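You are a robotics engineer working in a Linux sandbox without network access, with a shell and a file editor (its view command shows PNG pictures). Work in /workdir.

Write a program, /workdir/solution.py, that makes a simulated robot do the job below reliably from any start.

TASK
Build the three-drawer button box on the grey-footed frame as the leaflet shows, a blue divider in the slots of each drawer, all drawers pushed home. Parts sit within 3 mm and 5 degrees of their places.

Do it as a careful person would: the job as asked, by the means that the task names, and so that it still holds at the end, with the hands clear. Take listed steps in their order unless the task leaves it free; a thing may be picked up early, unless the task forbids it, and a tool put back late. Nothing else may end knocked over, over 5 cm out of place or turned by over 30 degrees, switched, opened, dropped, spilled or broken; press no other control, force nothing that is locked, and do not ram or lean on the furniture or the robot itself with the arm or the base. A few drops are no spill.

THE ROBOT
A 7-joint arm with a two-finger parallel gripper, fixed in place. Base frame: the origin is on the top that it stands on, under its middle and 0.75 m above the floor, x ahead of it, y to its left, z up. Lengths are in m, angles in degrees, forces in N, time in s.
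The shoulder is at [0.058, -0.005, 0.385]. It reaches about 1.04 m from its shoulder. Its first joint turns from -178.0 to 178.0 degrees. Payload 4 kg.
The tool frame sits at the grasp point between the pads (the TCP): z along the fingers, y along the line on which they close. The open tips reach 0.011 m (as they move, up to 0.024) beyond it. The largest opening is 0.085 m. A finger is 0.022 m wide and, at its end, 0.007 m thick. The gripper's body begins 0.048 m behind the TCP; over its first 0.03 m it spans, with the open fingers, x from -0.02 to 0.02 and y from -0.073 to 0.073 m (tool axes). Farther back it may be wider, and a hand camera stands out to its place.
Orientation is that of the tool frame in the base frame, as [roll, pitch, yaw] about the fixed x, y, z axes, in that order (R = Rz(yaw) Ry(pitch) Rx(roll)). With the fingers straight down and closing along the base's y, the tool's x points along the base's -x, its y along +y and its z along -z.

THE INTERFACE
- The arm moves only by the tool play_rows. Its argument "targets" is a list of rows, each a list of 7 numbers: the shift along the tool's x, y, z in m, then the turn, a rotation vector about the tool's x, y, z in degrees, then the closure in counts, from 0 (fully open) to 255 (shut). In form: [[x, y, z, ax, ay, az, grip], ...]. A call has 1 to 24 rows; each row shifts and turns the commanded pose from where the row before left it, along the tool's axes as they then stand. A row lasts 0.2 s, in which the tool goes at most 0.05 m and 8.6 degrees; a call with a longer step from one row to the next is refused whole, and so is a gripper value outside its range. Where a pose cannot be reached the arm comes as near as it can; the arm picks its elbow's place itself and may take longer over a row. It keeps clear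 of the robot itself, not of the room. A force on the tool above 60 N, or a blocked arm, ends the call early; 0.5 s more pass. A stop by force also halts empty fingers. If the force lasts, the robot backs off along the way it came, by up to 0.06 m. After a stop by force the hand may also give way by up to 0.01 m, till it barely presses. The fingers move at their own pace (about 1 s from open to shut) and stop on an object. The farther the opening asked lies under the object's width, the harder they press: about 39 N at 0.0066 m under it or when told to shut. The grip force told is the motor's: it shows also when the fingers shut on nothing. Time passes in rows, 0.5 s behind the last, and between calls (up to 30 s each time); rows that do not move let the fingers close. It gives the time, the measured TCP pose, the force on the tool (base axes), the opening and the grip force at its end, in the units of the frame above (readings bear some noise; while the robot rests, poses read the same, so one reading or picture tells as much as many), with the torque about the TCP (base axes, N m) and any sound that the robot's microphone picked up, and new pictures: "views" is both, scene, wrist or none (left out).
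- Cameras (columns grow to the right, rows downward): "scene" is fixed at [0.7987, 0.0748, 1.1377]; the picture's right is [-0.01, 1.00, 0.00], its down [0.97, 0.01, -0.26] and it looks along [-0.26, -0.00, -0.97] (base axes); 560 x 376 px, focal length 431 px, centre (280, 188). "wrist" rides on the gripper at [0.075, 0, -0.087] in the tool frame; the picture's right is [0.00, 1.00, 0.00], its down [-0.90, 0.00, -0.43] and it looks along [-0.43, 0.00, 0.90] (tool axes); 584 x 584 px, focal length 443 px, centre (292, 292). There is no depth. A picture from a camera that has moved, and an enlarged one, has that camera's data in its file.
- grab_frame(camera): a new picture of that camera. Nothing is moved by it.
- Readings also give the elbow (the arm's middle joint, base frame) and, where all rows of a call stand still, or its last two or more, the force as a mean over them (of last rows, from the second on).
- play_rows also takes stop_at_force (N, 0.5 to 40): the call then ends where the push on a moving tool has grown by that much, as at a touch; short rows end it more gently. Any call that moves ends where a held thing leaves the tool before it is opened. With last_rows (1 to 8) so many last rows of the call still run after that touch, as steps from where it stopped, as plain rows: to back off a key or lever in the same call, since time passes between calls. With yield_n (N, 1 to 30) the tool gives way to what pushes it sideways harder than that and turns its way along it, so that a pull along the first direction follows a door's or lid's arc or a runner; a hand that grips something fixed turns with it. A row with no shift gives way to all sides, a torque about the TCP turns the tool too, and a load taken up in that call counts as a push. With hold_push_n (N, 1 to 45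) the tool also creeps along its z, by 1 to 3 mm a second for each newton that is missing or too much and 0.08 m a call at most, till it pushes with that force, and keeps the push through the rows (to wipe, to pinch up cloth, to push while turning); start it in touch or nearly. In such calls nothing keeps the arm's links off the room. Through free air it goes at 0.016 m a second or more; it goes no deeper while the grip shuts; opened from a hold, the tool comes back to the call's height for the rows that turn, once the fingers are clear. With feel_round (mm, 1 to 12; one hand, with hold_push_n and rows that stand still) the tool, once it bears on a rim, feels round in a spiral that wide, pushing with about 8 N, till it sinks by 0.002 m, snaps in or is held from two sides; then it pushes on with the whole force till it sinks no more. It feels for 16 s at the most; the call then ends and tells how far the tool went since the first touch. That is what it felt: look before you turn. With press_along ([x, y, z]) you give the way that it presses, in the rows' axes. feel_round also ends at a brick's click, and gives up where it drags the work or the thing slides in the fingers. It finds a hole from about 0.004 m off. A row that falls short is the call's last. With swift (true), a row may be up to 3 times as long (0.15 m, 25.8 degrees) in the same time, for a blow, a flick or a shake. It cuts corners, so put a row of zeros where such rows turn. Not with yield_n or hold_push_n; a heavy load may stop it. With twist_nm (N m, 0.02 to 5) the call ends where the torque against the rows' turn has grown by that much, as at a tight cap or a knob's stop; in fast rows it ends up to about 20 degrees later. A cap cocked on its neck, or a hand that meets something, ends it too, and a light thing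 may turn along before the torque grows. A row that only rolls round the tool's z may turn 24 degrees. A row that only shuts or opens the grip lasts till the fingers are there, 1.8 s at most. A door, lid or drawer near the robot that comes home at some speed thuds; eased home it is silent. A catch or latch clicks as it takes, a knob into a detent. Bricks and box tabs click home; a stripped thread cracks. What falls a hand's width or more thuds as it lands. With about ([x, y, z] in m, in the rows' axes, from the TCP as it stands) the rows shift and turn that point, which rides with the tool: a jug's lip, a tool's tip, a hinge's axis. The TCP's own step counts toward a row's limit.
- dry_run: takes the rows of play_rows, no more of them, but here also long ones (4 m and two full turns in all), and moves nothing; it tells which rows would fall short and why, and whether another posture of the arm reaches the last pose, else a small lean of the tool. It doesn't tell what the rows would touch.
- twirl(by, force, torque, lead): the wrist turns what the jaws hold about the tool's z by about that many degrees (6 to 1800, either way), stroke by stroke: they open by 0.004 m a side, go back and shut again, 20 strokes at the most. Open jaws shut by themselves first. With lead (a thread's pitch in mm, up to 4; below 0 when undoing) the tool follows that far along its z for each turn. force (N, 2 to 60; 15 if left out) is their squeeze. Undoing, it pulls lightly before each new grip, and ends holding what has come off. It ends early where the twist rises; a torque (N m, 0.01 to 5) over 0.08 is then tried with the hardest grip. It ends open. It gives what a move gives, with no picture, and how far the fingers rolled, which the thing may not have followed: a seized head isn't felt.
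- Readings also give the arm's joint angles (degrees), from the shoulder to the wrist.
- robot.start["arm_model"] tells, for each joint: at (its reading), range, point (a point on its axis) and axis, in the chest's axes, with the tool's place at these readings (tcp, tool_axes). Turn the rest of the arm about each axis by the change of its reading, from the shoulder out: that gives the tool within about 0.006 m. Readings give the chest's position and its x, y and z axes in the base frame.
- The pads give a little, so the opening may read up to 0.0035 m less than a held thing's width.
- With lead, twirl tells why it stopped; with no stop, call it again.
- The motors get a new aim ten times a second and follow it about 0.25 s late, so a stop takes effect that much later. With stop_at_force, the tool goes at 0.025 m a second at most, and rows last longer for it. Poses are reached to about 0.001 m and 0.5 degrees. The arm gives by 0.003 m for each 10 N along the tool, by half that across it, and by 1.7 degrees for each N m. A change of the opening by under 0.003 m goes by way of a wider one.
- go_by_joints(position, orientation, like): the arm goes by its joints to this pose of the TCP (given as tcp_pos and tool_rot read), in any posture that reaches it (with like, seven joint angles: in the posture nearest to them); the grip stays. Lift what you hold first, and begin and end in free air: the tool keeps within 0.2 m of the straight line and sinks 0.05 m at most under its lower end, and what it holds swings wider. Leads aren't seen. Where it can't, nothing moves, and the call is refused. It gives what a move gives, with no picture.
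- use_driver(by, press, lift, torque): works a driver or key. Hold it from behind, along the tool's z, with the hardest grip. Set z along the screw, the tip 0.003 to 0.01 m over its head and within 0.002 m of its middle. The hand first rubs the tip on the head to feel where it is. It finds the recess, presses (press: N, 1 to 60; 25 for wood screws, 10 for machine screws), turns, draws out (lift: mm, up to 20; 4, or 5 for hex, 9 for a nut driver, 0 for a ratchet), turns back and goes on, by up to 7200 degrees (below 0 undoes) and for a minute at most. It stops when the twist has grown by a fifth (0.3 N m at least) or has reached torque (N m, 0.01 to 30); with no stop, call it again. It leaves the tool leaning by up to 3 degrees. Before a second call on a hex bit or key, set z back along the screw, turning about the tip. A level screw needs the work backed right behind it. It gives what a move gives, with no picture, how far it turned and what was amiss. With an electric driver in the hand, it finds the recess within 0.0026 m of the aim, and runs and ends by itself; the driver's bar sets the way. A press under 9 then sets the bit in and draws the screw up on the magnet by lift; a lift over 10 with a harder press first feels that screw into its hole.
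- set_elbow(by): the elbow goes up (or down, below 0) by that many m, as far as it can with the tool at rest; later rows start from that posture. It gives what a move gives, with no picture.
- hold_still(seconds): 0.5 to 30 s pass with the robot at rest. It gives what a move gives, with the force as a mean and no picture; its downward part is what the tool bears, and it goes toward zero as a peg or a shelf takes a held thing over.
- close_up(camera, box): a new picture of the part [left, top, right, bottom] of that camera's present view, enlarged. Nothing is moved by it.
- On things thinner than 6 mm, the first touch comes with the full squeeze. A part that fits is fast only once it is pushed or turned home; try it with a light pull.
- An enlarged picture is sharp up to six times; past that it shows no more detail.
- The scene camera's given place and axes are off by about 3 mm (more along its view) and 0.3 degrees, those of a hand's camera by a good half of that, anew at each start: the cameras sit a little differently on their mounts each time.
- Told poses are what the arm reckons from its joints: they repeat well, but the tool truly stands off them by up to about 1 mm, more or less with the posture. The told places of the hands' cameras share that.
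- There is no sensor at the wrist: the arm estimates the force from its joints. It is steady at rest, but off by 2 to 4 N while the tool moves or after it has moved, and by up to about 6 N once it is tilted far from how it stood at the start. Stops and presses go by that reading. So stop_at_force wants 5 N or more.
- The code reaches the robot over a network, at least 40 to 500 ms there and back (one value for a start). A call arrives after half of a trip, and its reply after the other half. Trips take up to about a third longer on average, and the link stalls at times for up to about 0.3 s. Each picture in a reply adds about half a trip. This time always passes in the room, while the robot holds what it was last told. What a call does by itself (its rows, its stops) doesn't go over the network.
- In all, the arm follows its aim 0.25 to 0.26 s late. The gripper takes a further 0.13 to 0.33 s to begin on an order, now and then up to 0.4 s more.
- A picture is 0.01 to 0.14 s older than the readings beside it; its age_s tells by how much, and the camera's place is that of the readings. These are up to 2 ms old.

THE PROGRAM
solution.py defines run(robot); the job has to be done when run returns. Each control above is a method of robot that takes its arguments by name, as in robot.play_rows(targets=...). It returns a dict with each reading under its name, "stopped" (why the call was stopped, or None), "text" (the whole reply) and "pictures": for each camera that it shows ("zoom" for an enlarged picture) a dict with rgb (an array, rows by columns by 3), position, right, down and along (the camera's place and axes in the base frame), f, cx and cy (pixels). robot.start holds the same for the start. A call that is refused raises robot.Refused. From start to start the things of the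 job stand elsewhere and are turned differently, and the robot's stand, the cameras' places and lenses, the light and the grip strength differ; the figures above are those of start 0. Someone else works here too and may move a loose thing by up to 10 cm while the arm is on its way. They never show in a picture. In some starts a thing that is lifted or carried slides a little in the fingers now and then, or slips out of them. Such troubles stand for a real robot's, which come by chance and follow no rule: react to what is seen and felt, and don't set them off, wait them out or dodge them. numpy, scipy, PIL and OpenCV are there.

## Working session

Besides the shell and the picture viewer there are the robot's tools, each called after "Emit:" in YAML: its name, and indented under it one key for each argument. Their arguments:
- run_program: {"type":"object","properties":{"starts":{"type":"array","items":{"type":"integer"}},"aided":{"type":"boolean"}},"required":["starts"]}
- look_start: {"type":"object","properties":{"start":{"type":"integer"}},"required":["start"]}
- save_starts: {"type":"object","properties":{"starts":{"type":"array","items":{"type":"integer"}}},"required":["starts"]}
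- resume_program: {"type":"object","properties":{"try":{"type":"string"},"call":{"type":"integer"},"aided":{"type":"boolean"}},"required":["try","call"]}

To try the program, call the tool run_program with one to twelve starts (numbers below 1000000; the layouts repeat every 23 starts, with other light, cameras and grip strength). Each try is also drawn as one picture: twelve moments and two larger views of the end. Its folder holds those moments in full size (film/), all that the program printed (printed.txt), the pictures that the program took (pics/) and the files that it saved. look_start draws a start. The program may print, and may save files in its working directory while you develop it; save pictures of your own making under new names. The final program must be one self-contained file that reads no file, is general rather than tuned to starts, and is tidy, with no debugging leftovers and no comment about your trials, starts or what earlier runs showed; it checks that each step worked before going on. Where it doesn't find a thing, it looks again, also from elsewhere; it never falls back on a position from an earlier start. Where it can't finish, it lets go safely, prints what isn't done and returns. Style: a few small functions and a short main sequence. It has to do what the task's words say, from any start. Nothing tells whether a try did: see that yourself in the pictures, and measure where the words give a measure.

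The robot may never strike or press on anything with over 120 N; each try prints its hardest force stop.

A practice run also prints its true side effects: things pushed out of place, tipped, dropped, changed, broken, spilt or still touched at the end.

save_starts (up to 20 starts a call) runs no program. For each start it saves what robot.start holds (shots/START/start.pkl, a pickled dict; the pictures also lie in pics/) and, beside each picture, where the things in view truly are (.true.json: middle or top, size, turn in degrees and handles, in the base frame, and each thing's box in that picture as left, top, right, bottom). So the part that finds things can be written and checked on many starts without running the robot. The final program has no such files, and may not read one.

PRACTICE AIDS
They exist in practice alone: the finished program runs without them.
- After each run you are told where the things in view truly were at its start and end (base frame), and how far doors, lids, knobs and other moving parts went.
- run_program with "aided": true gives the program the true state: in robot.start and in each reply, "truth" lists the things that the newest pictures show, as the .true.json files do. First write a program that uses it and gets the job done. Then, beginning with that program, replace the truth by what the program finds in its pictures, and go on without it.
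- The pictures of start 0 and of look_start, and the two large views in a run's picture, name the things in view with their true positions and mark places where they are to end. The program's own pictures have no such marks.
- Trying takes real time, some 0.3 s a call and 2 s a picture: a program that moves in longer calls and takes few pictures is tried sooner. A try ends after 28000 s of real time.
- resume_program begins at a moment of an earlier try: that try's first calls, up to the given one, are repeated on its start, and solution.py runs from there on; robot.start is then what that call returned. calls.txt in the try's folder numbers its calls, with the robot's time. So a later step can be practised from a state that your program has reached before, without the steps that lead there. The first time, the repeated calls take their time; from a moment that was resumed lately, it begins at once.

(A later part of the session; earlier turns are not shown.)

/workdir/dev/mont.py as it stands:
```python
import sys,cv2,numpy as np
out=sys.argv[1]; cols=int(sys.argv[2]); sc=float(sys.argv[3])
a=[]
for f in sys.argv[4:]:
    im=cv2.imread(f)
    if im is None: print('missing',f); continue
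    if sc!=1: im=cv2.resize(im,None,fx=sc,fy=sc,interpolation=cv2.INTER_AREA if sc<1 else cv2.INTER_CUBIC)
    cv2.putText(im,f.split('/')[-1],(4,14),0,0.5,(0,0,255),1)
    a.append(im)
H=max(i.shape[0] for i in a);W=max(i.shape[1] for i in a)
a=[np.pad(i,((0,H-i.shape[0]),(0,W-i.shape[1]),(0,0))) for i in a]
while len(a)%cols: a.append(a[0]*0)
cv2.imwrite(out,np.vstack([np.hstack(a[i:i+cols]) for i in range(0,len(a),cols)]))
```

Emit:
run_program:
  starts: [95,96,97,98,102,105,108,109,113,118,119,92]

```text
start 95: the program ran to its end; ended at 1015 s after 464 calls; force stops 0; side effects: none; picture: runs/047_start95/film.png
truly, at the start (base frame, m): grey-footed drawer frame middle [0.428, 0.248, 0.033], turned 158.0 degrees; white drawer frame middle [0.298, 0.115, 0.029], turned 35.0 degrees; white drawer frame middle [0.484, 0.016, 0.029], turned 16.0 degrees; white top tray middle [0.29, -0.166, 0.013], turned 97.0 degrees; frosted drawer middle [0.565, 0.429, 0.022], turned 55.0 degrees; blue divider middle [0.677, 0.462, 0.025], turned 45.0 degrees; frosted drawer middle [0.702, 0.293, 0.022], turned -145.0 degrees; blue divider middle [0.705, 0.49, 0.025], turned 45.0 degrees; frosted drawer middle [0.629, 0.143, 0.022], turned 58.0 degrees; blue divider middle [0.733, 0.518, 0.025], turned 45.0 degrees; leaflet middle [0.404, 0.594, 0.133], turned 39.0 degrees
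truly, at the end (base frame, m): grey-footed drawer frame middle [0.427, 0.246, 0.033], turned 158.0 degrees; white drawer frame middle [0.427, 0.248, 0.137], turned 158.0 degrees; white drawer frame middle [0.428, 0.248, 0.087], turned 158.0 degrees; white top tray middle [0.29, -0.166, 0.013], turned 97.0 degrees; frosted drawer middle [0.431, 0.257, 0.134], turned 158.0 degrees; blue divider middle [0.726, 0.334, 0.002], turned 86.0 degrees; leaflet middle [0.404, 0.594, 0.133], turned 39.0 degrees
Step 8: stopped in row 12: the held thing left the tool; the commanded pose is now the measured one
No divider can be taken as things lie
No divider can be taken as things lie
No divider can be taken as things lie
No divider can be taken as things lie
No divider can be taken as things lie
No divider can be taken as things lie
No divider can be taken as things lie
No divider can be taken as things lie
No divider can be taken as things lie
No divider can be taken as things lie
No divider can be taken as things lie
No divider can be taken as things lie
No divider can be taken as things lie
No divider can be taken as things lie
No divider can be taken as things lie
No divider can be taken as things lie
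No divider can be taken as things lie
No divider can be taken as things lie
No divider can be taken as things lie
Not done: divider, tray

start 96: the program ran to its end; ended at 534 s after 280 calls; force stops 0; side effects: none; picture: runs/047_start96/film.png
truly, at the start (base frame, m): grey-footed drawer frame middle [0.392, 0.12, 0.033], turned -108.0 degrees; white drawer frame middle [0.268, -0.062, 0.029], turned 17.0 degrees; white drawer frame middle [0.437, -0.124, 0.029], turned 44.0 degrees; white top tray middle [0.146, -0.268, 0.013], turned -76.0 degrees; frosted drawer middle [0.493, 0.266, 0.022], turned 50.0 degrees; blue divider middle [0.606, 0.32, 0.025], turned 45.0 degrees; frosted drawer middle [0.653, 0.133, 0.022], turned 52.0 degrees; blue divider middle [0.634, 0.349, 0.025], turned 45.0 degrees; frosted drawer middle [0.789, 0.265, 0.022], turned 100.0 degrees; blue divider middle [0.662, 0.377, 0.025], turned 45.0 degrees
truly, at the end (base frame, m): grey-footed drawer frame middle [0.394, 0.119, 0.033], turned -108.0 degrees; white drawer frame middle [0.392, 0.119, 0.137], turned -108.0 degrees; white drawer frame middle [0.392, 0.12, 0.087], turned -108.0 degrees; white top tray middle [0.392, 0.119, 0.171], turned -108.0 degrees; frosted drawer middle [0.383, 0.123, 0.084], turned -108.0 degrees; blue divider middle [0.392, 0.121, 0.034], turned 72.0 degrees; frosted drawer middle [0.383, 0.124, 0.034], turned -108.0 degrees; blue divider middle [0.392, 0.12, 0.084], turned -108.0 degrees; frosted drawer middle [0.383, 0.122, 0.134], turned -108.0 degrees; blue divider middle [0.392, 0.119, 0.134], turned -108.0 degrees; leaflet middle [0.293, 0.393, 0.133], turned 48.0 degrees

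start 97: the program ran to its end; ended at 561 s after 327 calls; force stops 0; side effects: none; picture: runs/047_start97/film.png
truly, at the start (base frame, m): grey-footed drawer frame middle [0.36, 0.121, 0.033], turned 37.0 degrees; white drawer frame middle [0.221, -0.052, 0.029], turned 43.0 degrees; white drawer frame middle [0.373, -0.113, 0.029], turned 137.0 degrees; white top tray middle [0.266, -0.25, 0.013], turned 126.0 degrees; frosted drawer middle [0.512, 0.248, 0.022], turned -98.0 degrees; blue divider middle [0.606, 0.32, 0.025], turned 45.0 degrees; frosted drawer middle [0.548, -0.028, 0.022], turned -33.0 degrees; blue divider middle [0.634, 0.349, 0.025], turned 45.0 degrees; frosted drawer middle [0.814, 0.335, 0.022], turned 135.0 degrees; blue divider middle [0.662, 0.377, 0.025], turned 45.0 degrees; leaflet middle [0.311, 0.396, 0.133], turned 36.0 degrees
truly, at the end (base frame, m): grey-footed drawer frame middle [0.359, 0.122, 0.033], turned 36.0 degrees; white drawer frame middle [0.36, 0.121, 0.137], turned 36.0 degrees; white drawer frame middle [0.361, 0.121, 0.087], turned 36.0 degrees; white top tray middle [0.361, 0.121, 0.171], turned -143.0 degrees; frosted drawer middle [0.367, 0.113, 0.084], turned 36.0 degrees; frosted drawer middle [0.366, 0.112, 0.034], turned 37.0 degrees; frosted drawer middle [0.367, 0.113, 0.134], turned 36.0 degrees; leaflet middle [0.311, 0.396, 0.133], turned 36.0 degrees
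Step 3: the fingers did not close on the frame as they should
Step 3: the frame did not go home
Step 3: the frame did not go home

start 98: the program ran to its end; ended at 578 s after 265 calls; force stops 0; side effects: none; picture: runs/047_start98/film.png
truly, at the start (base frame, m): grey-footed drawer frame middle [0.386, 0.147, 0.033], turned 132.0 degrees; white drawer frame middle [0.268, 0.005, 0.029], turned 48.0 degrees; white drawer frame middle [0.401, -0.147, 0.029], turned 118.0 degrees; white top tray middle [0.209, -0.254, 0.013], turned 65.0 degrees; frosted drawer middle [0.542, 0.223, 0.022], turned 118.0 degrees; blue divider middle [0.606, 0.32, 0.025], turned 45.0 degrees; frosted drawer middle [0.523, -0.034, 0.022], turned -152.0 degrees; blue divider middle [0.634, 0.349, 0.025], turned 45.0 degrees; frosted drawer middle [0.773, 0.25, 0.022], turned 169.0 degrees; blue divider middle [0.663, 0.377, 0.025], turned 45.0 degrees
truly, at the end (base frame, m): grey-footed drawer frame middle [0.385, 0.146, 0.033], turned 132.0 degrees; white drawer frame middle [0.386, 0.148, 0.137], turned 132.0 degrees; white drawer frame middle [0.386, 0.148, 0.087], turned 132.0 degrees; white top tray middle [0.386, 0.147, 0.171], turned 132.0 degrees; frosted drawer middle [0.394, 0.154, 0.034], turned 132.0 degrees; blue divider middle [0.387, 0.148, 0.034], turned -48.0 degrees; frosted drawer middle [0.394, 0.154, 0.084], turned 132.0 degrees; blue divider middle [0.387, 0.148, 0.084], turned -48.0 degrees; frosted drawer middle [0.394, 0.153, 0.134], turned 132.0 degrees; blue divider middle [0.387, 0.147, 0.134], turned -48.0 degrees; leaflet middle [0.288, 0.431, 0.133], turned 44.0 degrees

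start 102: the program ran to its end; ended at 533 s after 276 calls; force stops 0; side effects: none; picture: runs/047_start102/film.png
truly, at the start (base frame, m): grey-footed drawer frame middle [0.38, 0.095, 0.033], turned 18.0 degrees; white drawer frame middle [0.241, -0.051, 0.029], turned 62.0 degrees; white drawer frame middle [0.443, -0.124, 0.029], turned 54.0 degrees; white top tray middle [0.126, -0.308, 0.013], turned -107.0 degrees; frosted drawer middle [0.494, 0.222, 0.022], turned 40.0 degrees; blue divider middle [0.606, 0.32, 0.025], turned 45.0 degrees; frosted drawer middle [0.563, 0.005, 0.022], turned -160.0 degrees; blue divider middle [0.634, 0.349, 0.025], turned 45.0 degrees; frosted drawer middle [0.724, 0.213, 0.022], turned -53.0 degrees; blue divider middle [0.663, 0.377, 0.025], turned 45.0 degrees
truly, at the end (base frame, m): grey-footed drawer frame middle [0.38, 0.096, 0.033], turned 18.0 degrees; white drawer frame middle [0.381, 0.095, 0.137], turned 18.0 degrees; white drawer frame middle [0.38, 0.095, 0.087], turned 18.0 degrees; white top tray middle [0.381, 0.095, 0.171], turned 17.0 degrees; frosted drawer middle [0.384, 0.086, 0.084], turned 18.0 degrees; frosted drawer middle [0.384, 0.086, 0.134], turned 18.0 degrees; frosted drawer middle [0.384, 0.085, 0.034], turned 18.0 degrees; leaflet middle [0.396, 0.413, 0.133], turned 47.0 degrees

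start 105: the program ran to its end; ended at 564 s after 287 calls; force stops 0; side effects: none; picture: runs/047_start105/film.png
truly, at the start (base frame, m): grey-footed drawer frame middle [0.383, 0.143, 0.033], turned -51.0 degrees; white drawer frame middle [0.297, 0.001, 0.029], turned 38.0 degrees; white drawer frame middle [0.448, -0.086, 0.029], turned -148.0 degrees; white top tray middle [0.155, -0.174, 0.013], turned -146.0 degrees; frosted drawer middle [0.49, 0.309, 0.022], turned 145.0 degrees; blue divider middle [0.606, 0.32, 0.025], turned 45.0 degrees; frosted drawer middle [0.594, 0.098, 0.022], turned -163.0 degrees; blue divider middle [0.634, 0.349, 0.025], turned 45.0 degrees; frosted drawer middle [0.768, 0.216, 0.022], turned 59.0 degrees; blue divider middle [0.662, 0.377, 0.025], turned 45.0 degrees
truly, at the end (base frame, m): grey-footed drawer frame middle [0.386, 0.144, 0.033], turned -51.0 degrees; white drawer frame middle [0.384, 0.143, 0.087], turned -51.0 degrees; white drawer frame middle [0.384, 0.143, 0.137], turned -51.0 degrees; white top tray middle [0.385, 0.143, 0.171], turned -51.0 degrees; frosted drawer middle [0.377, 0.136, 0.134], turned -51.0 degrees; leaflet middle [0.282, 0.361, 0.133], turned 43.0 degrees

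start 108: the program ran to its end; ended at 639 s after 291 calls; force stops 0; side effects: none; picture: runs/047_start108/film.png
truly, at the start (base frame, m): grey-footed drawer frame middle [0.531, 0.178, 0.033], turned 10.0 degrees; white drawer frame middle [0.723, 0.218, 0.029], turned 74.0 degrees; white drawer frame middle [0.658, 0.386, 0.029], turned -177.0 degrees; white top tray middle [0.936, 0.2, 0.013], turned -140.0 degrees; frosted drawer middle [0.347, 0.193, 0.022], turned 179.0 degrees; blue divider middle [0.245, 0.202, 0.025], turned 180.0 degrees; frosted drawer middle [0.45, 0.365, 0.022], turned 28.0 degrees; blue divider middle [0.205, 0.202, 0.025], turned 180.0 degrees; frosted drawer middle [0.146, 0.36, 0.022], turned 137.0 degrees; blue divider middle [0.165, 0.202, 0.025], turned 180.0 degrees; leaflet middle [0.454, -0.037, 0.133], turned 174.0 degrees
truly, at the end (base frame, m): grey-footed drawer frame middle [0.531, 0.18, 0.033], turned 10.0 degrees; white drawer frame middle [0.531, 0.179, 0.137], turned 10.0 degrees; white drawer frame middle [0.532, 0.179, 0.087], turned 10.0 degrees; white top tray middle [0.531, 0.179, 0.171], turned -170.0 degrees; frosted drawer middle [0.533, 0.169, 0.134], turned 10.0 degrees; blue divider middle [0.532, 0.178, 0.034], turned -170.0 degrees; blue divider middle [0.532, 0.178, 0.084], turned 10.0 degrees; blue divider middle [0.531, 0.178, 0.134], turned -170.0 degrees; leaflet middle [0.454, -0.037, 0.133], turned 174.0 degrees
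Step 1: the drawer is not where it was
Step 2: stopped in row 7: the held thing left the tool; the commanded pose is now the measured one

start 109: the program ran to its end; ended at 700 s after 379 calls; force stops 0; side effects: none; picture: runs/047_start109/film.png
truly, at the start (base frame, m): grey-footed drawer frame middle [0.521, 0.209, 0.033], turned -179.0 degrees; white drawer frame middle [0.785, 0.395, 0.029], turned 88.0 degrees; white drawer frame middle [0.527, 0.373, 0.029], turned 86.0 degrees; white top tray middle [0.92, 0.179, 0.013], turned -9.0 degrees; frosted drawer middle [0.35, 0.142, 0.022], turned -98.0 degrees; blue divider middle [0.245, 0.202, 0.025], turned 180.0 degrees; frosted drawer middle [0.34, 0.379, 0.022], turned -154.0 degrees; blue divider middle [0.205, 0.202, 0.025], turned 180.0 degrees; frosted drawer middle [0.114, 0.368, 0.022], turned 83.0 degrees; blue divider middle [0.165, 0.202, 0.025], turned 180.0 degrees; leaflet middle [0.397, -0.084, 0.133], turned -171.0 degrees
truly, at the end (base frame, m): grey-footed drawer frame middle [0.521, 0.202, 0.033], turned -178.0 degrees; white drawer frame middle [0.521, 0.204, 0.137], turned -178.0 degrees; white drawer frame middle [0.521, 0.204, 0.087], turned -178.0 degrees; white top tray middle [0.92, 0.179, 0.013], turned -9.0 degrees; frosted drawer middle [0.522, 0.214, 0.084], turned -178.0 degrees; frosted drawer middle [0.522, 0.214, 0.034], turned -178.0 degrees; frosted drawer middle [0.522, 0.214, 0.134], turned -178.0 degrees; blue divider middle [0.432, 0.226, 0.006], turned 2.0 degrees; leaflet middle [0.397, -0.084, 0.133], turned -171.0 degrees
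Step 4: the drawer is not where it was
Step 5: the divider did not go home
Step 5: the divider did not go home
Step 5: the divider did not go home
Step 6: the frame has moved in the fingers
Step 8: the divider has moved in the fingers
Step 8: stopped in row 1: the held thing left the tool; the commanded pose is now the measured one
No divider can be taken as things lie
No divider can be taken as things lie
No divider can be taken as things lie
No divider can be taken as things lie
No divider can be taken as things lie
Step 8: the arm did not get there
Step 8: the arm did not get there
Step 8: the arm did not get there
Step 8: the arm did not get there
Step 8: the arm did not get there
Step 8: the arm did not get there
Step 8: the arm did not get there
Step 8: the arm did not get there
Step 8: the arm did not get there
Step 8: the arm did not get there
Step 8: the arm did not get there
Step 8: the arm did not get there
Step 8: the arm did not get there
Step 8: the arm did not get there
Not done: divider, tray

start 113: the program ran to its end; ended at 577 s after 338 calls; force stops 0; side effects: none; picture: runs/047_start113/film.png
truly, at the start (base frame, m): grey-footed drawer frame middle [0.577, 0.236, 0.033], turned 172.0 degrees; white drawer frame middle [0.748, 0.24, 0.029], turned 93.0 degrees; white drawer frame middle [0.564, 0.399, 0.029], turned 169.0 degrees; white top tray middle [0.973, 0.209, 0.013], turned 43.0 degrees; frosted drawer middle [0.342, 0.156, 0.022], turned 100.0 degrees; blue divider middle [0.245, 0.202, 0.025], turned 180.0 degrees; frosted drawer middle [0.384, 0.367, 0.022], turned -103.0 degrees; blue divider middle [0.205, 0.202, 0.025], turned 180.0 degrees; frosted drawer middle [0.186, 0.375, 0.022], turned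 135.0 degrees; blue divider middle [0.165, 0.202, 0.025], turned 180.0 degrees
truly, at the end (base frame, m): grey-footed drawer frame middle [0.577, 0.236, 0.033], turned 173.0 degrees; white drawer frame middle [0.577, 0.238, 0.137], turned 173.0 degrees; white drawer frame middle [0.577, 0.238, 0.087], turned 173.0 degrees; white top tray middle [0.577, 0.238, 0.171], turned -7.0 degrees; frosted drawer middle [0.579, 0.248, 0.084], turned 173.0 degrees; frosted drawer middle [0.578, 0.248, 0.134], turned 172.0 degrees; frosted drawer middle [0.579, 0.248, 0.034], turned 173.0 degrees; leaflet middle [0.459, -0.078, 0.133], turned 172.0 degrees
Step 3: the frame did not go home
Step 3: the frame did not go home
Step 3: the frame did not go home
Step 6: the fingers did not close on the frame as they should
Step 6: the frame has moved in the fingers

start 118: the program ran to its end; ended at 967 s after 415 calls; force stops 0; side effects: none; picture: runs/047_start118/film.png
truly, at the start (base frame, m): grey-footed drawer frame middle [0.428, 0.248, 0.033], turned 158.0 degrees; white drawer frame middle [0.298, 0.115, 0.029], turned 35.0 degrees; white drawer frame middle [0.484, 0.016, 0.029], turned 16.0 degrees; white top tray middle [0.29, -0.166, 0.013], turned 97.0 degrees; frosted drawer middle [0.565, 0.429, 0.022], turned 55.0 degrees; blue divider middle [0.677, 0.462, 0.025], turned 45.0 degrees; frosted drawer middle [0.702, 0.293, 0.022], turned -145.0 degrees; blue divider middle [0.705, 0.49, 0.025], turned 45.0 degrees; frosted drawer middle [0.629, 0.143, 0.022], turned 58.0 degrees; blue divider middle [0.733, 0.518, 0.025], turned 45.0 degrees
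truly, at the end (base frame, m): grey-footed drawer frame middle [0.427, 0.245, 0.033], turned 157.0 degrees; white drawer frame middle [0.427, 0.247, 0.137], turned 157.0 degrees; white drawer frame middle [0.427, 0.246, 0.087], turned 157.0 degrees; white top tray middle [0.428, 0.247, 0.171], turned 157.0 degrees; blue divider middle [0.428, 0.247, 0.134], turned -22.0 degrees; frosted drawer middle [0.432, 0.255, 0.134], turned 157.0 degrees; leaflet middle [0.404, 0.594, 0.133], turned 39.0 degrees
Step 7: the drawer has moved in the fingers
Step 8: stopped in row 16: the held thing left the tool; the commanded pose is now the measured one
Step 8: stopped in row 4: the held thing left the tool; the commanded pose is now the measured one
No divider can be taken as things lie
Step 8: the divider is not where it was
Step 8: the divider lies otherwise than it seemed
Step 8: the divider has moved in the fingers
Step 8: stopped in row 1: the held thing left the tool; the commanded pose is now the measured one

start 119: the program ran to its end; ended at 538 s after 270 calls; force stops 0; side effects: none; picture: runs/047_start119/film.png
truly, at the start (base frame, m): grey-footed drawer frame middle [0.392, 0.12, 0.033], turned -108.0 degrees; white drawer frame middle [0.268, -0.062, 0.029], turned 17.0 degrees; white drawer frame middle [0.437, -0.124, 0.029], turned 44.0 degrees; white top tray middle [0.146, -0.268, 0.013], turned -76.0 degrees; frosted drawer middle [0.493, 0.265, 0.022], turned 50.0 degrees; blue divider middle [0.606, 0.32, 0.025], turned 45.0 degrees; frosted drawer middle [0.653, 0.133, 0.022], turned 52.0 degrees; blue divider middle [0.634, 0.349, 0.025], turned 45.0 degrees; frosted drawer middle [0.789, 0.265, 0.022], turned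 100.0 degrees; blue divider middle [0.663, 0.377, 0.025], turned 45.0 degrees
truly, at the end (base frame, m): grey-footed drawer frame middle [0.395, 0.119, 0.033], turned -109.0 degrees; white drawer frame middle [0.393, 0.119, 0.137], turned -109.0 degrees; white drawer frame middle [0.393, 0.12, 0.087], turned -109.0 degrees; white top tray middle [0.393, 0.119, 0.171], turned 71.0 degrees; frosted drawer middle [0.384, 0.124, 0.084], turned -109.0 degrees; blue divider middle [0.392, 0.12, 0.034], turned 71.0 degrees; frosted drawer middle [0.383, 0.123, 0.034], turned -109.0 degrees; blue divider middle [0.393, 0.121, 0.084], turned 71.0 degrees; frosted drawer middle [0.384, 0.123, 0.134], turned -109.0 degrees; blue divider middle [0.393, 0.12, 0.134], turned -109.0 degrees; leaflet middle [0.293, 0.393, 0.133], turned 48.0 degrees

start 92: the program ran to its end; ended at 529 s after 263 calls; force stops 0; side effects: none; picture: runs/047_start92/film.png
truly, at the start (base frame, m): grey-footed drawer frame middle [0.453, 0.131, 0.033], turned -33.0 degrees; white drawer frame middle [0.282, 0.015, 0.029], turned 152.0 degrees; white drawer frame middle [0.251, -0.193, 0.029], turned 133.0 degrees; white top tray middle [0.077, -0.293, 0.013], turned -152.0 degrees; frosted drawer middle [0.649, 0.378, 0.022], turned -132.0 degrees; blue divider middle [0.535, 0.25, 0.025], turned 45.0 degrees; frosted drawer middle [0.565, -0.033, 0.022], turned -59.0 degrees; blue divider middle [0.564, 0.278, 0.025], turned 45.0 degrees; frosted drawer middle [0.709, 0.15, 0.022], turned 7.0 degrees; blue divider middle [0.592, 0.306, 0.025], turned 45.0 degrees; leaflet middle [0.29, 0.372, 0.133], turned 57.0 degrees
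truly, at the end (base frame, m): grey-footed drawer frame middle [0.454, 0.133, 0.033], turned -32.0 degrees; white drawer frame middle [0.454, 0.132, 0.137], turned -32.0 degrees; white drawer frame middle [0.453, 0.131, 0.087], turned -32.0 degrees; white top tray middle [0.454, 0.132, 0.171], turned 148.0 degrees; frosted drawer middle [0.449, 0.123, 0.134], turned -32.0 degrees; blue divider middle [0.453, 0.13, 0.084], turned 148.0 degrees; blue divider middle [0.454, 0.131, 0.134], turned 148.0 degrees; frosted drawer middle [0.448, 0.123, 0.034], turned -32.0 degrees; blue divider middle [0.453, 0.13, 0.034], turned 148.0 degrees; leaflet middle [0.29, 0.372, 0.133], turned 57.0 degrees
```

```bash
cd /workdir; grep -n "Step 8" runs/047_start95/dbg.txt | head -3; awk '/attempt 7/{f=1} f' runs/047_start95/dbg.txt | cut -c1-220 | head -70; ls runs/047_start95/state*
```

```text
196:Step 8: stopped in row 12: the held thing left the tool; the commanded pose is now the measured one
[ 476.7 c230] attempt 7 divider
[ 476.7 c230] fetch divider [735.8 519.8   6. ] yaw 45.03 tilt 0.00,0.00 at [ 0.  0. 53.] down [ 0.3  0.3 -0.9] roll 28 w 3 dip 0 cost 26.8 joints [ 19.9  32.1 -16.4  93.9  10.3  55.7 118.4] DETOUR to [540.  92.   0.] ya
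[ 494.6 c237]    v58 sight divider share 0.89 n 175 d [-1.7  1.7 -1.3] [0.08, -0.1, 0.23] [733.4 519.9   4.7] yaw 45.25 tilt 0.10,0.08
[ 494.6 c237]    fetch error divider 2.9 [-1.7  1.7 -1.3] [ 0.1 -0.1  0.2]
[ 499.4 c239]    ease 30 left [ 0.2 -0.3 -0.6] [ 0.1 -0.1  0.1] F [-1.3, 0.8, 1.4]
[ 502.5 c241] set_down w 5.1
[ 505.6 c242]    STOP stopped in row 12: the held thing left the tool; the command [1.7, -2.9, 1.2] [0.6317, 0.2902, 0.1189] [36.4, 55.0, 21.7, 79.7, -36.1, 38.9, -43.7]
[ 505.6 c242]    TEXT ['heard: thud']
Step 8: stopped in row 12: the held thing left the tool; the commanded pose is now the measured one
[ 505.6 c242] recover put_back False w 0.0
[ 508.1 c244] attempt 7 divider
[ 508.1 c244] survey {'divider': 1}
[ 512.8 c248]    v60 identify divider share 0.40 surplus -21 blue 0.79 n 218 [817.3 397.1   6.1] yaw -95.90 tilt 0.01,0.01
[ 512.8 c248]    v60 free divider share 0.87 surplus 90 mid [828.7 402.3  -0.7] up [-1.0, 0.01, -0.01]
[ 512.8 c248]    v60 fallen divider share 0.87 surplus 90 blue 0.97 mid [828.7 402.3  -0.7] low -3.0 up [-1.0, -0.01, 0.01]
No divider can be taken as things lie
[ 525.2 c252]    v61 sight divider share 0.85 n 39 d [-12.    0.9  -3.2] [-0.3, -0.01, -0.0] [825.3 380.3  11.1] yaw 26.87 tilt -57.29,-0.66
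[ 525.2 c252]    v61 free divider share 0.51 surplus -1 mid [824.9 389.5  16.3] up [-0.92, 0.1, -0.38]
[ 525.2 c252]    v61 fallen divider share 0.85 surplus 16 blue 0.91 mid [827.7 400.    1.5] low -0.0 up [-1.0, -0.0, 0.0]
[ 525.2 c252]    make_way error divider 4.2 [-2.4  0.6 -2.4] [-0.4  0.4  0.7]
[ 525.2 c252] drag [827.7 400.    1.5] up [-1. -0.  0.] along 174
[ 532.7 c255]    STOP stopped in row 7: the force on the tool changed by as much a [1.2, -0.1, 3.3] [0.8235, 0.3953, 0.0289] [18.7, 81.9, -10.5, 44.4, -23.7, 18.7, 48.1]
[ 532.7 c255]    ease 40 left [ -1.5  -1.  -20.8] [ 0.2 -0.6 -0.2] F [1.2, -0.1, 3.3]
[ 536.4 c256] attempt 7 divider
[ 536.4 c256] survey {'divider': 1}
[ 542.9 c258]    elbow [8.6, 48.8, -15.6, 100.6, 60.3, -8.2, -32.4]
[ 545.2 c261]    v63 identify divider share 0.25 surplus -47 blue 0.02 n 217 [774.  357.5   5.7] yaw 84.80 tilt -0.01,0.00
[ 545.2 c261]    v63 free divider share 0.81 surplus 80 mid [809.9 388.5  -0.2] up [-1.0, -0.02, 0.01]
[ 545.2 c261]    v63 fallen divider share 0.81 surplus 79 blue 0.96 mid [809.2 388.    1.4] low -0.4 up [-1.0, -0.01, -0.0]
No divider can be taken as things lie
[ 556.9 c264]    v64 sight divider share 0.94 n 63 d [-0.5  0.7 -0.3] [-0.19, -0.06, 0.04] [806.5 368.8   2. ] yaw -16.50 tilt -57.29,-0.31
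[ 556.9 c264]    v64 free divider share 0.93 surplus 33 mid [808.  387.8  -3.7] up [-0.96, 0.1, 0.27]
[ 556.9 c264]    v64 fallen divider share 0.94 surplus 31 blue 0.98 mid [808.4 387.7   1.8] low 0.3 up [-1.0, 0.0, 0.0]
[ 556.9 c264]    make_way error divider 1.3 [-0.4  0.6 -0.3] [-0.2 -0.2  0.3]
[ 556.9 c264] drag [808.4 387.7   1.8] up [-1.  0.  0.] along 174
[ 563.2 c266]    elbow [15.7, 81.6, -15.5, 41.5, -11.8, 22.6, 41.4]
[ 565.2 c267]    STOP stopped in row 6: the force on the tool changed by as much a [0.9, -0.3, 4.4] [0.8373, 0.3785, 0.0288] [15.6, 83.7, -16.2, 40.4, -11.6, 21.6, 42.2]
[ 565.2 c267]    ease 40 left [  0.3   0.2 -20.4] [-0. -0. -0.] F [0.9, -0.3, 4.4]
[ 569.0 c268] attempt 7 divider
[ 569.0 c268] survey {'divider': 1}
[ 575.7 c270]    elbow [6.8, 49.4, -15.2, 98.4, 78.7, -8.6, -49.4]
[ 578.0 c273]    v66 identify divider share 0.26 surplus -47 blue 0.03 n 217 [760.4 345.5   5.7] yaw 84.47 tilt -0.01,0.00
[ 578.0 c273]    v66 free divider share 0.83 surplus 82 mid [794.  381.3 -12.6] up [-0.91, -0.01, 0.42]
[ 578.0 c273]    v66 fallen divider share 0.83 surplus 82 blue 0.97 mid [794.  381.3 -12.6] low -22.4 up [-0.91, -0.01, 0.42]
No divider can be taken as things lie
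[ 590.5 c276]    v67 sight divider share 0.26 n 99 d [-20.6   4.8   3.1] [3.45, 0.06, -1.6] [786.5 358.9  -0.6] yaw 78.60 tilt -52.08,-0.57
[ 590.5 c276]    v67 free divider share 0.96 surplus 59 mid [790.  376.7   3.3] up [-1.0, 0.01, 0.01]
[ 590.5 c276]    v67 fallen divider share 0.96 surplus 59 blue 0.97 mid [789.9 376.7   3.3] low 1.8 up [-1.0, 0.0, -0.0]
[ 590.5 c276]    make_way error divider 25.7 [-24.5   3.2   3.9] [-0.1 24.7  0.6]
[ 590.5 c276] attempt 7 divider
No divider can be taken as things lie
[ 598.5 c279]    v68 sight divider share 0.95 n 108 d [ 0.2 -0.3 -0.3] [-0.07, 0.03, 0.02] [788.2 357.5   3.1] yaw -144.09 tilt -57.30,0.06
[ 598.5 c279]    v68 free divider share 0.97 surplus 55 mid [790.3 376.4   3.2] up [-1.0, 0.01, -0.02]
[ 598.5 c279]    v68 fallen divider share 0.95 surplus 55 blue 0.97 mid [790.2 376.4   3. ] low 1.5 up [-1.0, 0.0, -0.0]
[ 598.5 c279]    make_way error divider 0.6 [ 0.3 -0.3 -0.3] [-0.1  0.  -0. ]
[ 598.5 c279] drag [790.2 376.4   3. ] up [-1.  0. -0.] along 174
[ 604.6 c281]    STOP stopped in row 7: the force on the tool changed by as much a [0.8, -0.8, 2.6] [0.7855, 0.3711, 0.0286] [22.1, 75.6, 1.6, 60.0, 110.9, -17.1, -94.4]
[ 604.6 c281]    ease 40 left [ -0.9  -0.4 -19. ] [ 0.1 -0.3  0.2] F [0.8, -0.8, 2.6]
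[ 607.4 c282] attempt 7 divider
[ 607.4 c282] survey {'divider': 1}
[ 610.8 c284]    elbow [2.7, 53.0, -27.3, 94.9, 102.6, 1.6, -70.0]
[ 613.1 c287]    v70 identify divider share 0.35 surplus -36 blue 0.02 n 217 [739.1 335.    5.7] yaw 85.12 tilt 0.01,0.00
[ 613.1 c287]    v70 free divider share 0.93 surplus 104 mid [767.3 358.9   1.4] up [-1.0, 0.02, -0.05]
[ 613.1 c287]    v70 fallen divider share 0.94 surplus 106 blue 0.97 mid [767.1 358.8   2.6] low 1.0 up [-1.0, -0.0, 0.0]
No divider can be taken as things lie
[ 625.4 c290]    v71 sight divider share 0.98 n 149 d [1.1 0.6 0.3] [-0.09, -0.13, 0.06] [764.9 340.2   1.5] yaw 82.57 tilt -57.30,-0.01
[ 625.4 c290]    v71 free divider share 0.92 surplus 71 mid [766.1 359.4  -0.1] up [-1.0, 0.01, 0.08]
[ 625.4 c290]    v71 fallen divider share 0.98 surplus 78 blue 0.98 mid [766.8 359.    2. ] low 0.5 up [-1.0, 0.0, 0.0]
[ 625.4 c290]    make_way error divider 0.9 [0.6 0.3 0.2] [-0.1  0.   0.1]
[ 625.4 c290] drag [766.8 359.    2. ] up [-1.  0.  0.] along 175
runs/047_start95/state102.pkl
runs/047_start95/state132.pkl
runs/047_start95/state149.pkl
runs/047_start95/state178.pkl
runs/047_start95/state203.pkl
runs/047_start95/state230.pkl
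runs/047_start95/state244.pkl
runs/047_start95/state256.pkl
runs/047_start95/state268.pkl
runs/047_start95/state276.pkl
runs/047_start95/state282.pkl
runs/047_start95/state293.pkl
runs/047_start95/state305.pkl
runs/047_start95/state317.pkl
runs/047_start95/state329.pkl
runs/047_start95/state341.pkl
runs/047_start95/state353.pkl
runs/047_start95/state365.pkl
runs/047_start95/state377.pkl
runs/047_start95/state389.pkl
runs/047_start95/state401.pkl
runs/047_start95/state413.pkl
runs/047_start95/state425.pkl
runs/047_start95/state437.pkl
runs/047_start95/state44.pkl
runs/047_start95/state449.pkl
runs/047_start95/state73.pkl
```

```bash
cd /workdir; awk '/attempt 7/{f=1} f' runs/047_start109/dbg.txt | cut -c1-240 | head -130; ls runs/047_start109/state*
```

```text
[ 493.1 c273] attempt 7 divider
[ 493.1 c273] fetch divider [155.5 199.5   6. ] yaw 179.92 tilt 0.00,0.00 at [ -0.  -39.   43.3] down [-0.  -0.5 -0.9] roll 0 w 3 dip 0 cost 11.8 joints [  8.8  41.8 -25.4  78.5  18.5  63.9 144.9]
[ 501.0 c277]    elbow [84.6, 33.5, 24.4, 112.3, 2.8, 59.5, 33.9]
[ 504.5 c280]    v66 sight divider share 0.99 n 145 d [-9.4 -2.2 -0.1] [0.19, 0.03, 0.14] [164.9 201.7   5.9] yaw -179.94 tilt -0.03,0.19
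[ 504.5 c280]    fetch error divider 9.7 [-9.4 -2.2 -0.1] [0.2 0.  0.1]
[ 509.6 c282]    ease 54 left [ 0.2 -0.7  0.3] [ 0.1 -0.3 -0.2] F [0.0, -0.2, 1.8]
[ 512.4 c284] insert divider pull 0 misses 0 w 2.8 joints [ 87.2  53.2  17.1 114.2  -7.4  43.1  23.5]
[ 518.8 c287]    v67 in_hand divider TOO FAR
Step 8: the divider has moved in the fingers
[ 518.8 c287] recover put_back True w 2.8
[ 519.9 c288] set_down w 2.8
[ 523.8 c290]    elbow [53.3, 48.1, 24.6, 65.6, -10.1, 95.7, 18.4]
[ 524.5 c291]    STOP stopped in row 1: the held thing left the tool; the commande [0.2, 0.5, -1.1] [0.415, 0.2921, 0.2786] [53.3, 48.1, 24.6, 65.6, -10.2, 95.7, 18.4]
Step 8: stopped in row 1: the held thing left the tool; the commanded pose is now the measured one
[ 524.5 c291] recover put_back False w 0.0
[ 526.9 c293] attempt 7 divider
[ 526.9 c293] survey {'divider': 1}
[ 530.8 c297]    v69 identify divider share 0.65 surplus 31 blue 0.00 n 162 [-395.8   -4.5    6. ] yaw -66.96 tilt 0.04,0.00
[ 530.8 c297]    v69 free divider share 0.81 surplus 46 mid [-397.6   17.1   18.6] up [-0.99, -0.17, -0.01]
[ 530.8 c297]    v69 fallen divider share 0.82 surplus 52 blue 0.32 mid [-432.4    2.2    1.1] low -0.4 up [-1.0, -0.0, 0.0]
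[ 530.8 c298]    v70 identify divider share 0.64 surplus 39 blue 0.00 n 215 [-357.8   11.7    6. ] yaw -66.95 tilt 0.05,-0.00
[ 530.8 c298]    v70 free divider share 0.74 surplus 44 mid [-333.6   44.2    9.9] up [-0.93, 0.38, -0.0]
[ 530.8 c298]    v70 fallen divider share 0.80 surplus 44 blue 0.30 mid [-319.9   50.1   18.9] low 17.4 up [-1.0, 0.0, -0.0]
[ 530.8 c299]    v71 identify divider share 0.53 surplus -29 blue 0.00 n 123 [445.7 119.5   6. ] yaw 173.26 tilt 0.02,0.00
[ 530.8 c299]    v71 free divider share 0.47 surplus -40 mid [429.7 134.4  59.5] up [-0.94, -0.33, 0.12]
[ 530.8 c299]    v71 fallen divider share 0.47 surplus -40 blue 0.00 mid [429.7 134.4  59.5] low 37.9 up [-0.94, -0.33, 0.12]
[ 530.8 c300]    v72 identify divider share 0.15 surplus -59 blue 0.00 n 218 [ 57.9 136.2   6. ] yaw -179.81 tilt -0.00,-0.01
[ 530.8 c300]    v72 free divider share 0.67 surplus -30 mid [-83.2 164.  -55.8] up [-0.39, -0.14, 0.91]
[ 530.8 c300]    v72 fallen divider share 0.67 surplus -30 blue 0.00 mid [-83.2 164.  -55.8] low -81.3 up [-0.39, -0.14, 0.91]
[ 539.5 c302]    v74 identify divider share 0.37 surplus -21 blue 0.37 n 206 [402.9 211.7   6. ] yaw -176.90 tilt 0.40,0.01
[ 539.5 c302]    v74 free divider share 0.93 surplus 94 mid [422.5 223.   10.4] up [-0.98, -0.19, 0.07]
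[ 539.5 c302]    v74 fallen divider share 0.93 surplus 94 blue 0.80 mid [422.5 223.   10.4] low -2.9 up [-0.98, -0.19, 0.07]
No divider can be taken as things lie
[ 554.0 c305]    v75 sight divider share 0.77 n 47 d [16.8  2.   6.7] [-2.08, -0.41, 0.16] [411.5 221.1  -7.3] yaw -63.94 tilt -56.06,-11.07
[ 554.0 c305]    v75 free divider share 0.77 surplus 34 mid [431.  223.4  -0. ] up [-0.99, 0.03, 0.14]
[ 554.0 c305]    v75 fallen divider share 0.76 surplus 32 blue 0.99 mid [431.  227.1  -1.1] low -2.7 up [-1.0, -0.0, 0.0]
[ 554.0 c305]    make_way error divider 25.3 [9.9 5.6 7.9] [-0.2  4.2 11.1]
[ 554.0 c305] attempt 7 divider
No divider can be taken as things lie
[ 563.5 c308]    v76 sight divider share 0.85 n 117 d [-1.5 -1.   0.1] [0.15, 0.0, 0.04] [412.1 225.1   0.3] yaw -54.09 tilt -57.30,-0.02
[ 563.5 c308]    v76 free divider share 0.87 surplus 91 mid [431.1 226.2   5.6] up [-0.98, -0.03, 0.2]
[ 563.5 c308]    v76 fallen divider share 0.87 surplus 91 blue 0.99 mid [431.1 226.2   5.6] low -1.1 up [-0.98, 0.03, -0.2]
[ 563.5 c308]    make_way error divider 116.5 [-10.6  -0.8  37.7] [178.9  -2.2  18.4]
[ 563.5 c308] attempt 7 divider
No divider can be taken as things lie
[ 571.9 c311]    v77 sight divider share 0.91 n 220 d [0.3 0.2 0.2] [-0.09, 0.03, 0.04] [449.6 227.1   9.2] yaw -4.06 tilt -56.07,1.53
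[ 571.9 c311]    v77 free divider share 0.91 surplus 100 mid [431.1 225.9   5.4] up [-0.98, 0.03, -0.21]
[ 571.9 c311]    v77 fallen divider share 0.91 surplus 100 blue 0.98 mid [431.1 225.9   5.4] low -1.5 up [-0.98, 0.03, -0.21]
[ 571.9 c311]    make_way error divider 0.5 [0.2 0.2 0.1] [-0.1  0.3  0.1]
[ 571.9 c311] drag [431.1 225.9   5.4] up [-1.   0.  -0.2] along -87
[ 586.5 c315]    elbow [89.0, 39.1, 43.3, 133.5, -48.5, -10.0, 171.1]
[ 596.1 c318]    STOP stopped in row 11: the force on the tool changed by as much  [-2.3, 2.0, 2.2] [0.4215, 0.2599, 0.0325] [76.2, 65.7, 23.6, 130.4, -28.8, -33.5, 138.1]
[ 596.1 c318]    ease 184 left [ -0.4   1.  -21.5] [0.2 0.1 0.3] F [-2.3, 2.0, 2.2]
[ 598.1 c319] attempt 7 divider
[ 598.1 c319] survey {'divider': 1}
[ 601.6 c321]    elbow [106.7, 47.4, 48.8, 133.4, -59.2, -5.1, 166.8]
[ 603.5 c324]    v79 identify divider share 0.69 surplus 38 blue 0.90 n 218 [414.5 228.8   3.2] yaw 3.36 tilt 0.26,-0.15
[ 603.5 c324]    v79 free divider share 0.95 surplus 109 mid [432.3 226.3   5.9] up [-0.97, 0.02, -0.23]
[ 603.5 c324]    v79 fallen divider share 0.95 surplus 109 blue 0.97 mid [432.3 226.3   5.9] low -0.9 up [-0.97, 0.02, -0.23]
No divider can be taken as things lie
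[ 616.1 c326]    elbow [67.3, 35.7, 11.3, 104.6, 20.7, 52.4, 51.7]
[ 623.0 c330]    v80 sight divider share 0.87 n 220 d [-0.7  0.1  0.9] [-0.65, -0.03, -0.16] [449.8 227.1  10.7] yaw -1.47 tilt -55.78,1.08
[ 623.0 c330]    v80 free divider share 0.88 surplus 94 mid [431.3 226.    6. ] up [-0.97, 0.03, -0.22]
[ 623.0 c330]    v80 fallen divider share 0.88 surplus 94 blue 0.98 mid [431.3 226.    6. ] low -1.0 up [-0.97, 0.03, -0.22]
[ 623.0 c330]    make_way error divider 1.8 [-0.2  0.   1. ] [-0.8 -0.4  0.2]
[ 623.0 c330] drag [431.3 226.    6. ] up [-1.   0.  -0.2] along -87
[ 629.4 c332]    elbow [68.1, 30.4, 19.7, 133.1, -70.1, -15.8, 24.0]
[ 638.6 c335]    STOP stopped in row 11: the force on the tool changed by as much  [0.3, 0.6, 2.9] [0.4218, 0.2608, 0.0324] [60.3, 63.0, 3.1, 129.7, -45.8, -45.7, -17.3]
[ 638.6 c335]    ease 183 left [ -0.4   0.1 -20.7] [-0.1 -0.1  0. ] F [0.3, 0.6, 2.9]
[ 640.6 c336] attempt 7 divider
[ 640.6 c336] survey {'divider': 1}
[ 644.5 c340]    v82 identify divider share 0.33 surplus -19 blue 0.02 n 80 [378.8 281.4   5.9] yaw -85.38 tilt 0.02,-0.00
[ 644.5 c340]    v82 free divider share 0.98 surplus 115 mid [430.8 226.5   7.4] up [-0.98, 0.0, -0.21]
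[ 644.5 c340]    v82 fallen divider share 0.98 surplus 115 blue 0.99 mid [430.8 226.5   7.4] low 2.0 up [-0.98, 0.0, -0.21]
No divider can be taken as things lie
[ 657.4 c343]    elbow [28.8, 28.0, -13.3, 112.8, -170.5, -40.3, 164.2]
[ 659.7 c345]    v83 sight divider share 0.87 n 220 d [ 0.9  0.1 -0.7] [-0.02, 0.15, 0.29] [450.2 227.4  10.6] yaw 1.35 tilt -56.02,0.37
[ 659.7 c345]    v83 free divider share 0.91 surplus 101 mid [431.6 226.4   5.8] up [-0.98, 0.03, -0.21]
[ 659.7 c345]    v83 fallen divider share 0.91 surplus 101 blue 0.98 mid [431.6 226.4   5.8] low -1.1 up [-0.98, 0.03, -0.21]
[ 659.7 c345]    make_way error divider 3.2 [ 1.7  0.  -0.4] [-0.3  0.3  1.4]
[ 659.7 c345] drag [431.6 226.4   5.8] up [-1.   0.  -0.2] along -87
[ 665.2 c347]    elbow [10.0, 51.8, -58.8, 99.2, -130.1, -73.4, 174.4]
[ 667.0 c348]    TEXT ['out of reach, approached as far as the arm can: row 5 (row 5: joint 6, 7 at its end (1 is at the shoulder); short by 0.002 m and 3.0 degrees)']
[ 667.9 c349]    elbow [10.6, 83.4, -98.4, 98.9, -99.6, -117.4, 175.5]
[ 668.6 c350]    TEXT ['out of reach, approached as far as the arm can: row 1 (row 1: joint 6, 7 at its end (1 is at the shoulder); short by 0.004 m and 6.0 degrees)']
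Step 8: the arm did not get there
[ 668.6 c350] recover put_back False w 0.0
[ 671.0 c352] attempt 7 divider
[ 671.0 c352] survey {'divider': 1}
[ 672.1 c353]    TEXT ['out of reach, approached as far as the arm can: row 3 (row 3: joint 6, 7 at its end (1 is at the shoulder); short by 0.012 m and 0.0 degrees)']
Step 8: the arm did not get there
[ 672.1 c353] recover put_back False w 18.0
[ 673.1 c354] attempt 7 divider
[ 673.1 c354] survey {'divider': 1}
[ 674.3 c355]    TEXT ['out of reach, approached as far as the arm can: row 3 (row 3: joint 6, 7 at its end (1 is at the shoulder); short by 0.022 m and 0.0 degrees)']
Step 8: the arm did not get there
[ 674.3 c355] recover put_back False w 18.0
[ 675.2 c356] attempt 7 divider
[ 675.2 c356] survey {'divider': 1}
[ 676.4 c357]    TEXT ['out of reach, approached as far as the arm can: row 3 (row 3: joint 6, 7 at its end (1 is at the shoulder); short by 0.024 m and 0.0 degrees)']
Step 8: the arm did not get there
[ 676.4 c357] recover put_back False w 18.0
[ 677.4 c358] attempt 7 divider
[ 677.4 c358] survey {'divider': 1}
[ 678.6 c359]    TEXT ['out of reach, approached as far as the arm can: row 3 (row 3: joint 6, 7 at its end (1 is at the shoulder); short by 0.024 m and 0.0 degrees)']
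Step 8: the arm did not get there
[ 678.6 c359] recover put_back False w 18.0
[ 679.6 c360] attempt 7 divider
[ 679.6 c360] survey {'divider': 1}
[ 680.8 c361]    TEXT ['out of reach, approached as far as the arm can: row 3 (row 3: joint 6, 7 at its end (1 is at the shoulder); short by 0.024 m and 0.0 degrees)']
Step 8: the arm did not get there
[ 680.8 c361] recover put_back False w 18.0
[ 681.7 c362] attempt 7 divider
[ 681.7 c362] survey {'divider': 1}
[ 682.9 c363]    TEXT ['out of reach, approached as far as the arm can: row 3 (row 3: joint 6, 7 at its end (1 is at the shoulder); short by 0.023 m and 0.0 degrees)']
Step 8: the arm did not get there
[ 682.9 c363] recover put_back False w 18.0
[ 683.9 c364] attempt 7 divider
[ 683.9 c364] survey {'divider': 1}
[ 685.0 c365]    TEXT ['out of reach, approached as far as the arm can: row 3 (row 3: joint 6, 7 at its end (1 is at the shoulder); short by 0.022 m and 0.0 degrees)']
Step 8: the arm did not get there
[ 685.0 c365] recover put_back False w 18.0
[ 686.0 c366] attempt 7 divider
[ 686.0 c366] survey {'divider': 1}
[ 687.2 c367]    TEXT ['out of reach, approached as far as the arm can: row 3 (row 3: joint 6, 7 at its end (1 is at the shoulder); short by 0.02 m and 0.0 degrees)']
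Step 8: the arm did not get there
[ 687.2 c367] recover put_back False w 18.0
[ 688.1 c368] attempt 7 divider
[ 688.1 c368] survey {'divider': 1}
[ 689.3 c369]    TEXT ['out of reach, approached as far as the arm can: row 3 (row 3: joint 6, 7 at its end (1 is at the shoulder); short by 0.025 m and 0.0 degrees)']
runs/047_start109/state122.pkl
runs/047_start109/state176.pkl
runs/047_start109/state201.pkl
runs/047_start109/state221.pkl
runs/047_start109/state246.pkl
runs/047_start109/state273.pkl
runs/047_start109/state293.pkl
runs/047_start109/state305.pkl
runs/047_start109/state308.pkl
runs/047_start109/state319.pkl
runs/047_start109/state336.pkl
runs/047_start109/state352.pkl
runs/047_start109/state354.pkl
runs/047_start109/state356.pkl
runs/047_start109/state358.pkl
runs/047_start109/state360.pkl
runs/047_start109/state362.pkl
runs/047_start109/state364.pkl
runs/047_start109/state366.pkl
runs/047_start109/state368.pkl
runs/047_start109/state37.pkl
runs/047_start109/state370.pkl
runs/047_start109/state372.pkl
runs/047_start109/state374.pkl
runs/047_start109/state376.pkl
runs/047_start109/state61.pkl
runs/047_start109/state88.pkl
runs/047_start109/state92.pkl
```

```bash
cd /workdir; grep -h "^\[.*drag\|ease" runs/047_start95/dbg.txt | awk '/drag/{f=1} f' | cut -c1-150; ls runs/047_start95/*.jpg | tail -3;  python3 dev/mont.py /tmp/m143.png 3 0.6 runs/047_start95/v061.jpg runs/047_start95/v068.jpg $(ls runs/047_start95/v*.jpg | tail -1) runs/047_start109/v074.jpg runs/047_start109/v077.jpg runs/047_start109/v083.jpg; ls runs/047_start95/film
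```

```text
[ 525.2 c252] drag [827.7 400.    1.5] up [-1. -0.  0.] along 174
[ 532.7 c255]    ease 40 left [ -1.5  -1.  -20.8] [ 0.2 -0.6 -0.2] F [1.2, -0.1, 3.3]
[ 556.9 c264] drag [808.4 387.7   1.8] up [-1.  0.  0.] along 174
[ 565.2 c267]    ease 40 left [  0.3   0.2 -20.4] [-0. -0. -0.] F [0.9, -0.3, 4.4]
[ 598.5 c279] drag [790.2 376.4   3. ] up [-1.  0. -0.] along 174
[ 604.6 c281]    ease 40 left [ -0.9  -0.4 -19. ] [ 0.1 -0.3  0.2] F [0.8, -0.8, 2.6]
[ 625.4 c290] drag [766.8 359.    2. ] up [-1.  0.  0.] along 175
[ 631.9 c292]    ease 41 left [ -1.1  -0.6 -19.8] [ 0.1 -0.3 -0.1] F [0.6, -3.0, 2.6]
[ 654.8 c301] drag [726.3 334.6   2.6] up [-1. -0. -0.] along 177
[ 661.2 c304]    ease 47 left [  4.1   0.4 -43.2] [-1.1  2.4  3.2] F [-0.8, -0.1, 1.6]
[ 681.1 c313] drag [726.1 334.6   2.8] up [-1. -0. -0.] along 177
[ 687.4 c316]    ease 48 left [  2.7   1.9 -41.9] [-1.   2.3  3.3] F [2.1, -0.6, 0.1]
[ 707.5 c325] drag [726.3 334.5   2.7] up [-1. -0. -0.] along 177
[ 714.0 c328]    ease 48 left [  3.8  -0.4 -43.3] [-1.4  2.3  3.3] F [0.0, 1.3, 2.0]
[ 734.1 c337] drag [726.3 334.6   2.8] up [-1. -0. -0.] along 177
[ 740.5 c340]    ease 48 left [  3.4   0.1 -43.1] [-1.2  2.4  3.3] F [0.9, 0.3, 1.1]
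[ 760.4 c349] drag [726.3 334.6   2.8] up [-1. -0. -0.] along 177
[ 766.9 c352]    ease 48 left [  3.7   1.3 -43.5] [-1.   2.7  3.7] F [0.4, -0.2, 1.1]
[ 787.2 c361] drag [726.6 334.6   2.8] up [-1. -0. -0.] along 177
[ 793.9 c364]    ease 46 left [  3.7  -0.8 -41.6] [-1.3  1.7  2.8] F [0.5, -1.4, 1.3]
[ 813.8 c373] drag [726.4 334.4   2.6] up [-1. -0. -0.] along 177
[ 820.5 c376]    ease 48 left [  3.6   1.4 -36.4] [-1.1  1.5  2.9] F [0.4, -0.3, 0.5]
[ 840.6 c385] drag [726.6 334.6   2.7] up [-1. -0. -0.] along 177
[ 847.0 c388]    ease 48 left [  4.2  -1.1 -42.9] [-1.2  2.1  3.4] F [-0.2, -1.1, 3.6]
[ 867.3 c397] drag [726.4 334.7   2.8] up [-1. -0. -0.] along 177
[ 873.8 c400]    ease 48 left [  3.3   0.4 -43.2] [-0.8  2.4  3.3] F [1.3, -1.4, 4.0]
[ 894.3 c409] drag [726.1 334.5   2.6] up [-1. -0. -0.] along 177
[ 900.9 c412]    ease 48 left [  3.9  -0.4 -43.3] [-1.3  2.4  3.3] F [1.2, 1.1, 0.4]
[ 921.2 c421] drag [726.3 334.4   2.7] up [-1. -0. -0.] along 177
[ 927.6 c424]    ease 46 left [  3.3  -1.7 -40.6] [-1.3  1.4  2.9] F [0.9, 0.1, 2.0]
[ 948.4 c433] drag [726.1 334.4   2.7] up [-1. -0. -0.] along 177
[ 954.8 c436]    ease 48 left [  4.    0.1 -42.7] [-1.3  2.6  3.4] F [-0.2, 0.7, 3.6]
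[ 975.1 c445] drag [726.5 334.6   2.7] up [-1. -0. -0.] along 177
[ 981.7 c448]    ease 49 left [  4.4   0.3 -43.7] [-1.1  2.7  3.5] F [0.5, 1.4, 1.2]
[1002.1 c457] drag [726.4 334.7   2.7] up [-1. -0. -0.] along 177
[1008.6 c460]    ease 47 left [  3.6   1.  -42.7] [-1.3  2.5  3.3] F [-0.3, -0.3, 2.0]
runs/047_start95/v111.jpg
runs/047_start95/v112.jpg
runs/047_start95/v113.jpg
00_0s.png
01_35s.png
02_74s.png
03_111s.png
04_157s.png
05_220s.png
06_351s.png
07_488s.png
08_659s.png
09_771s.png
10_903s.png
11_1015s.png
```

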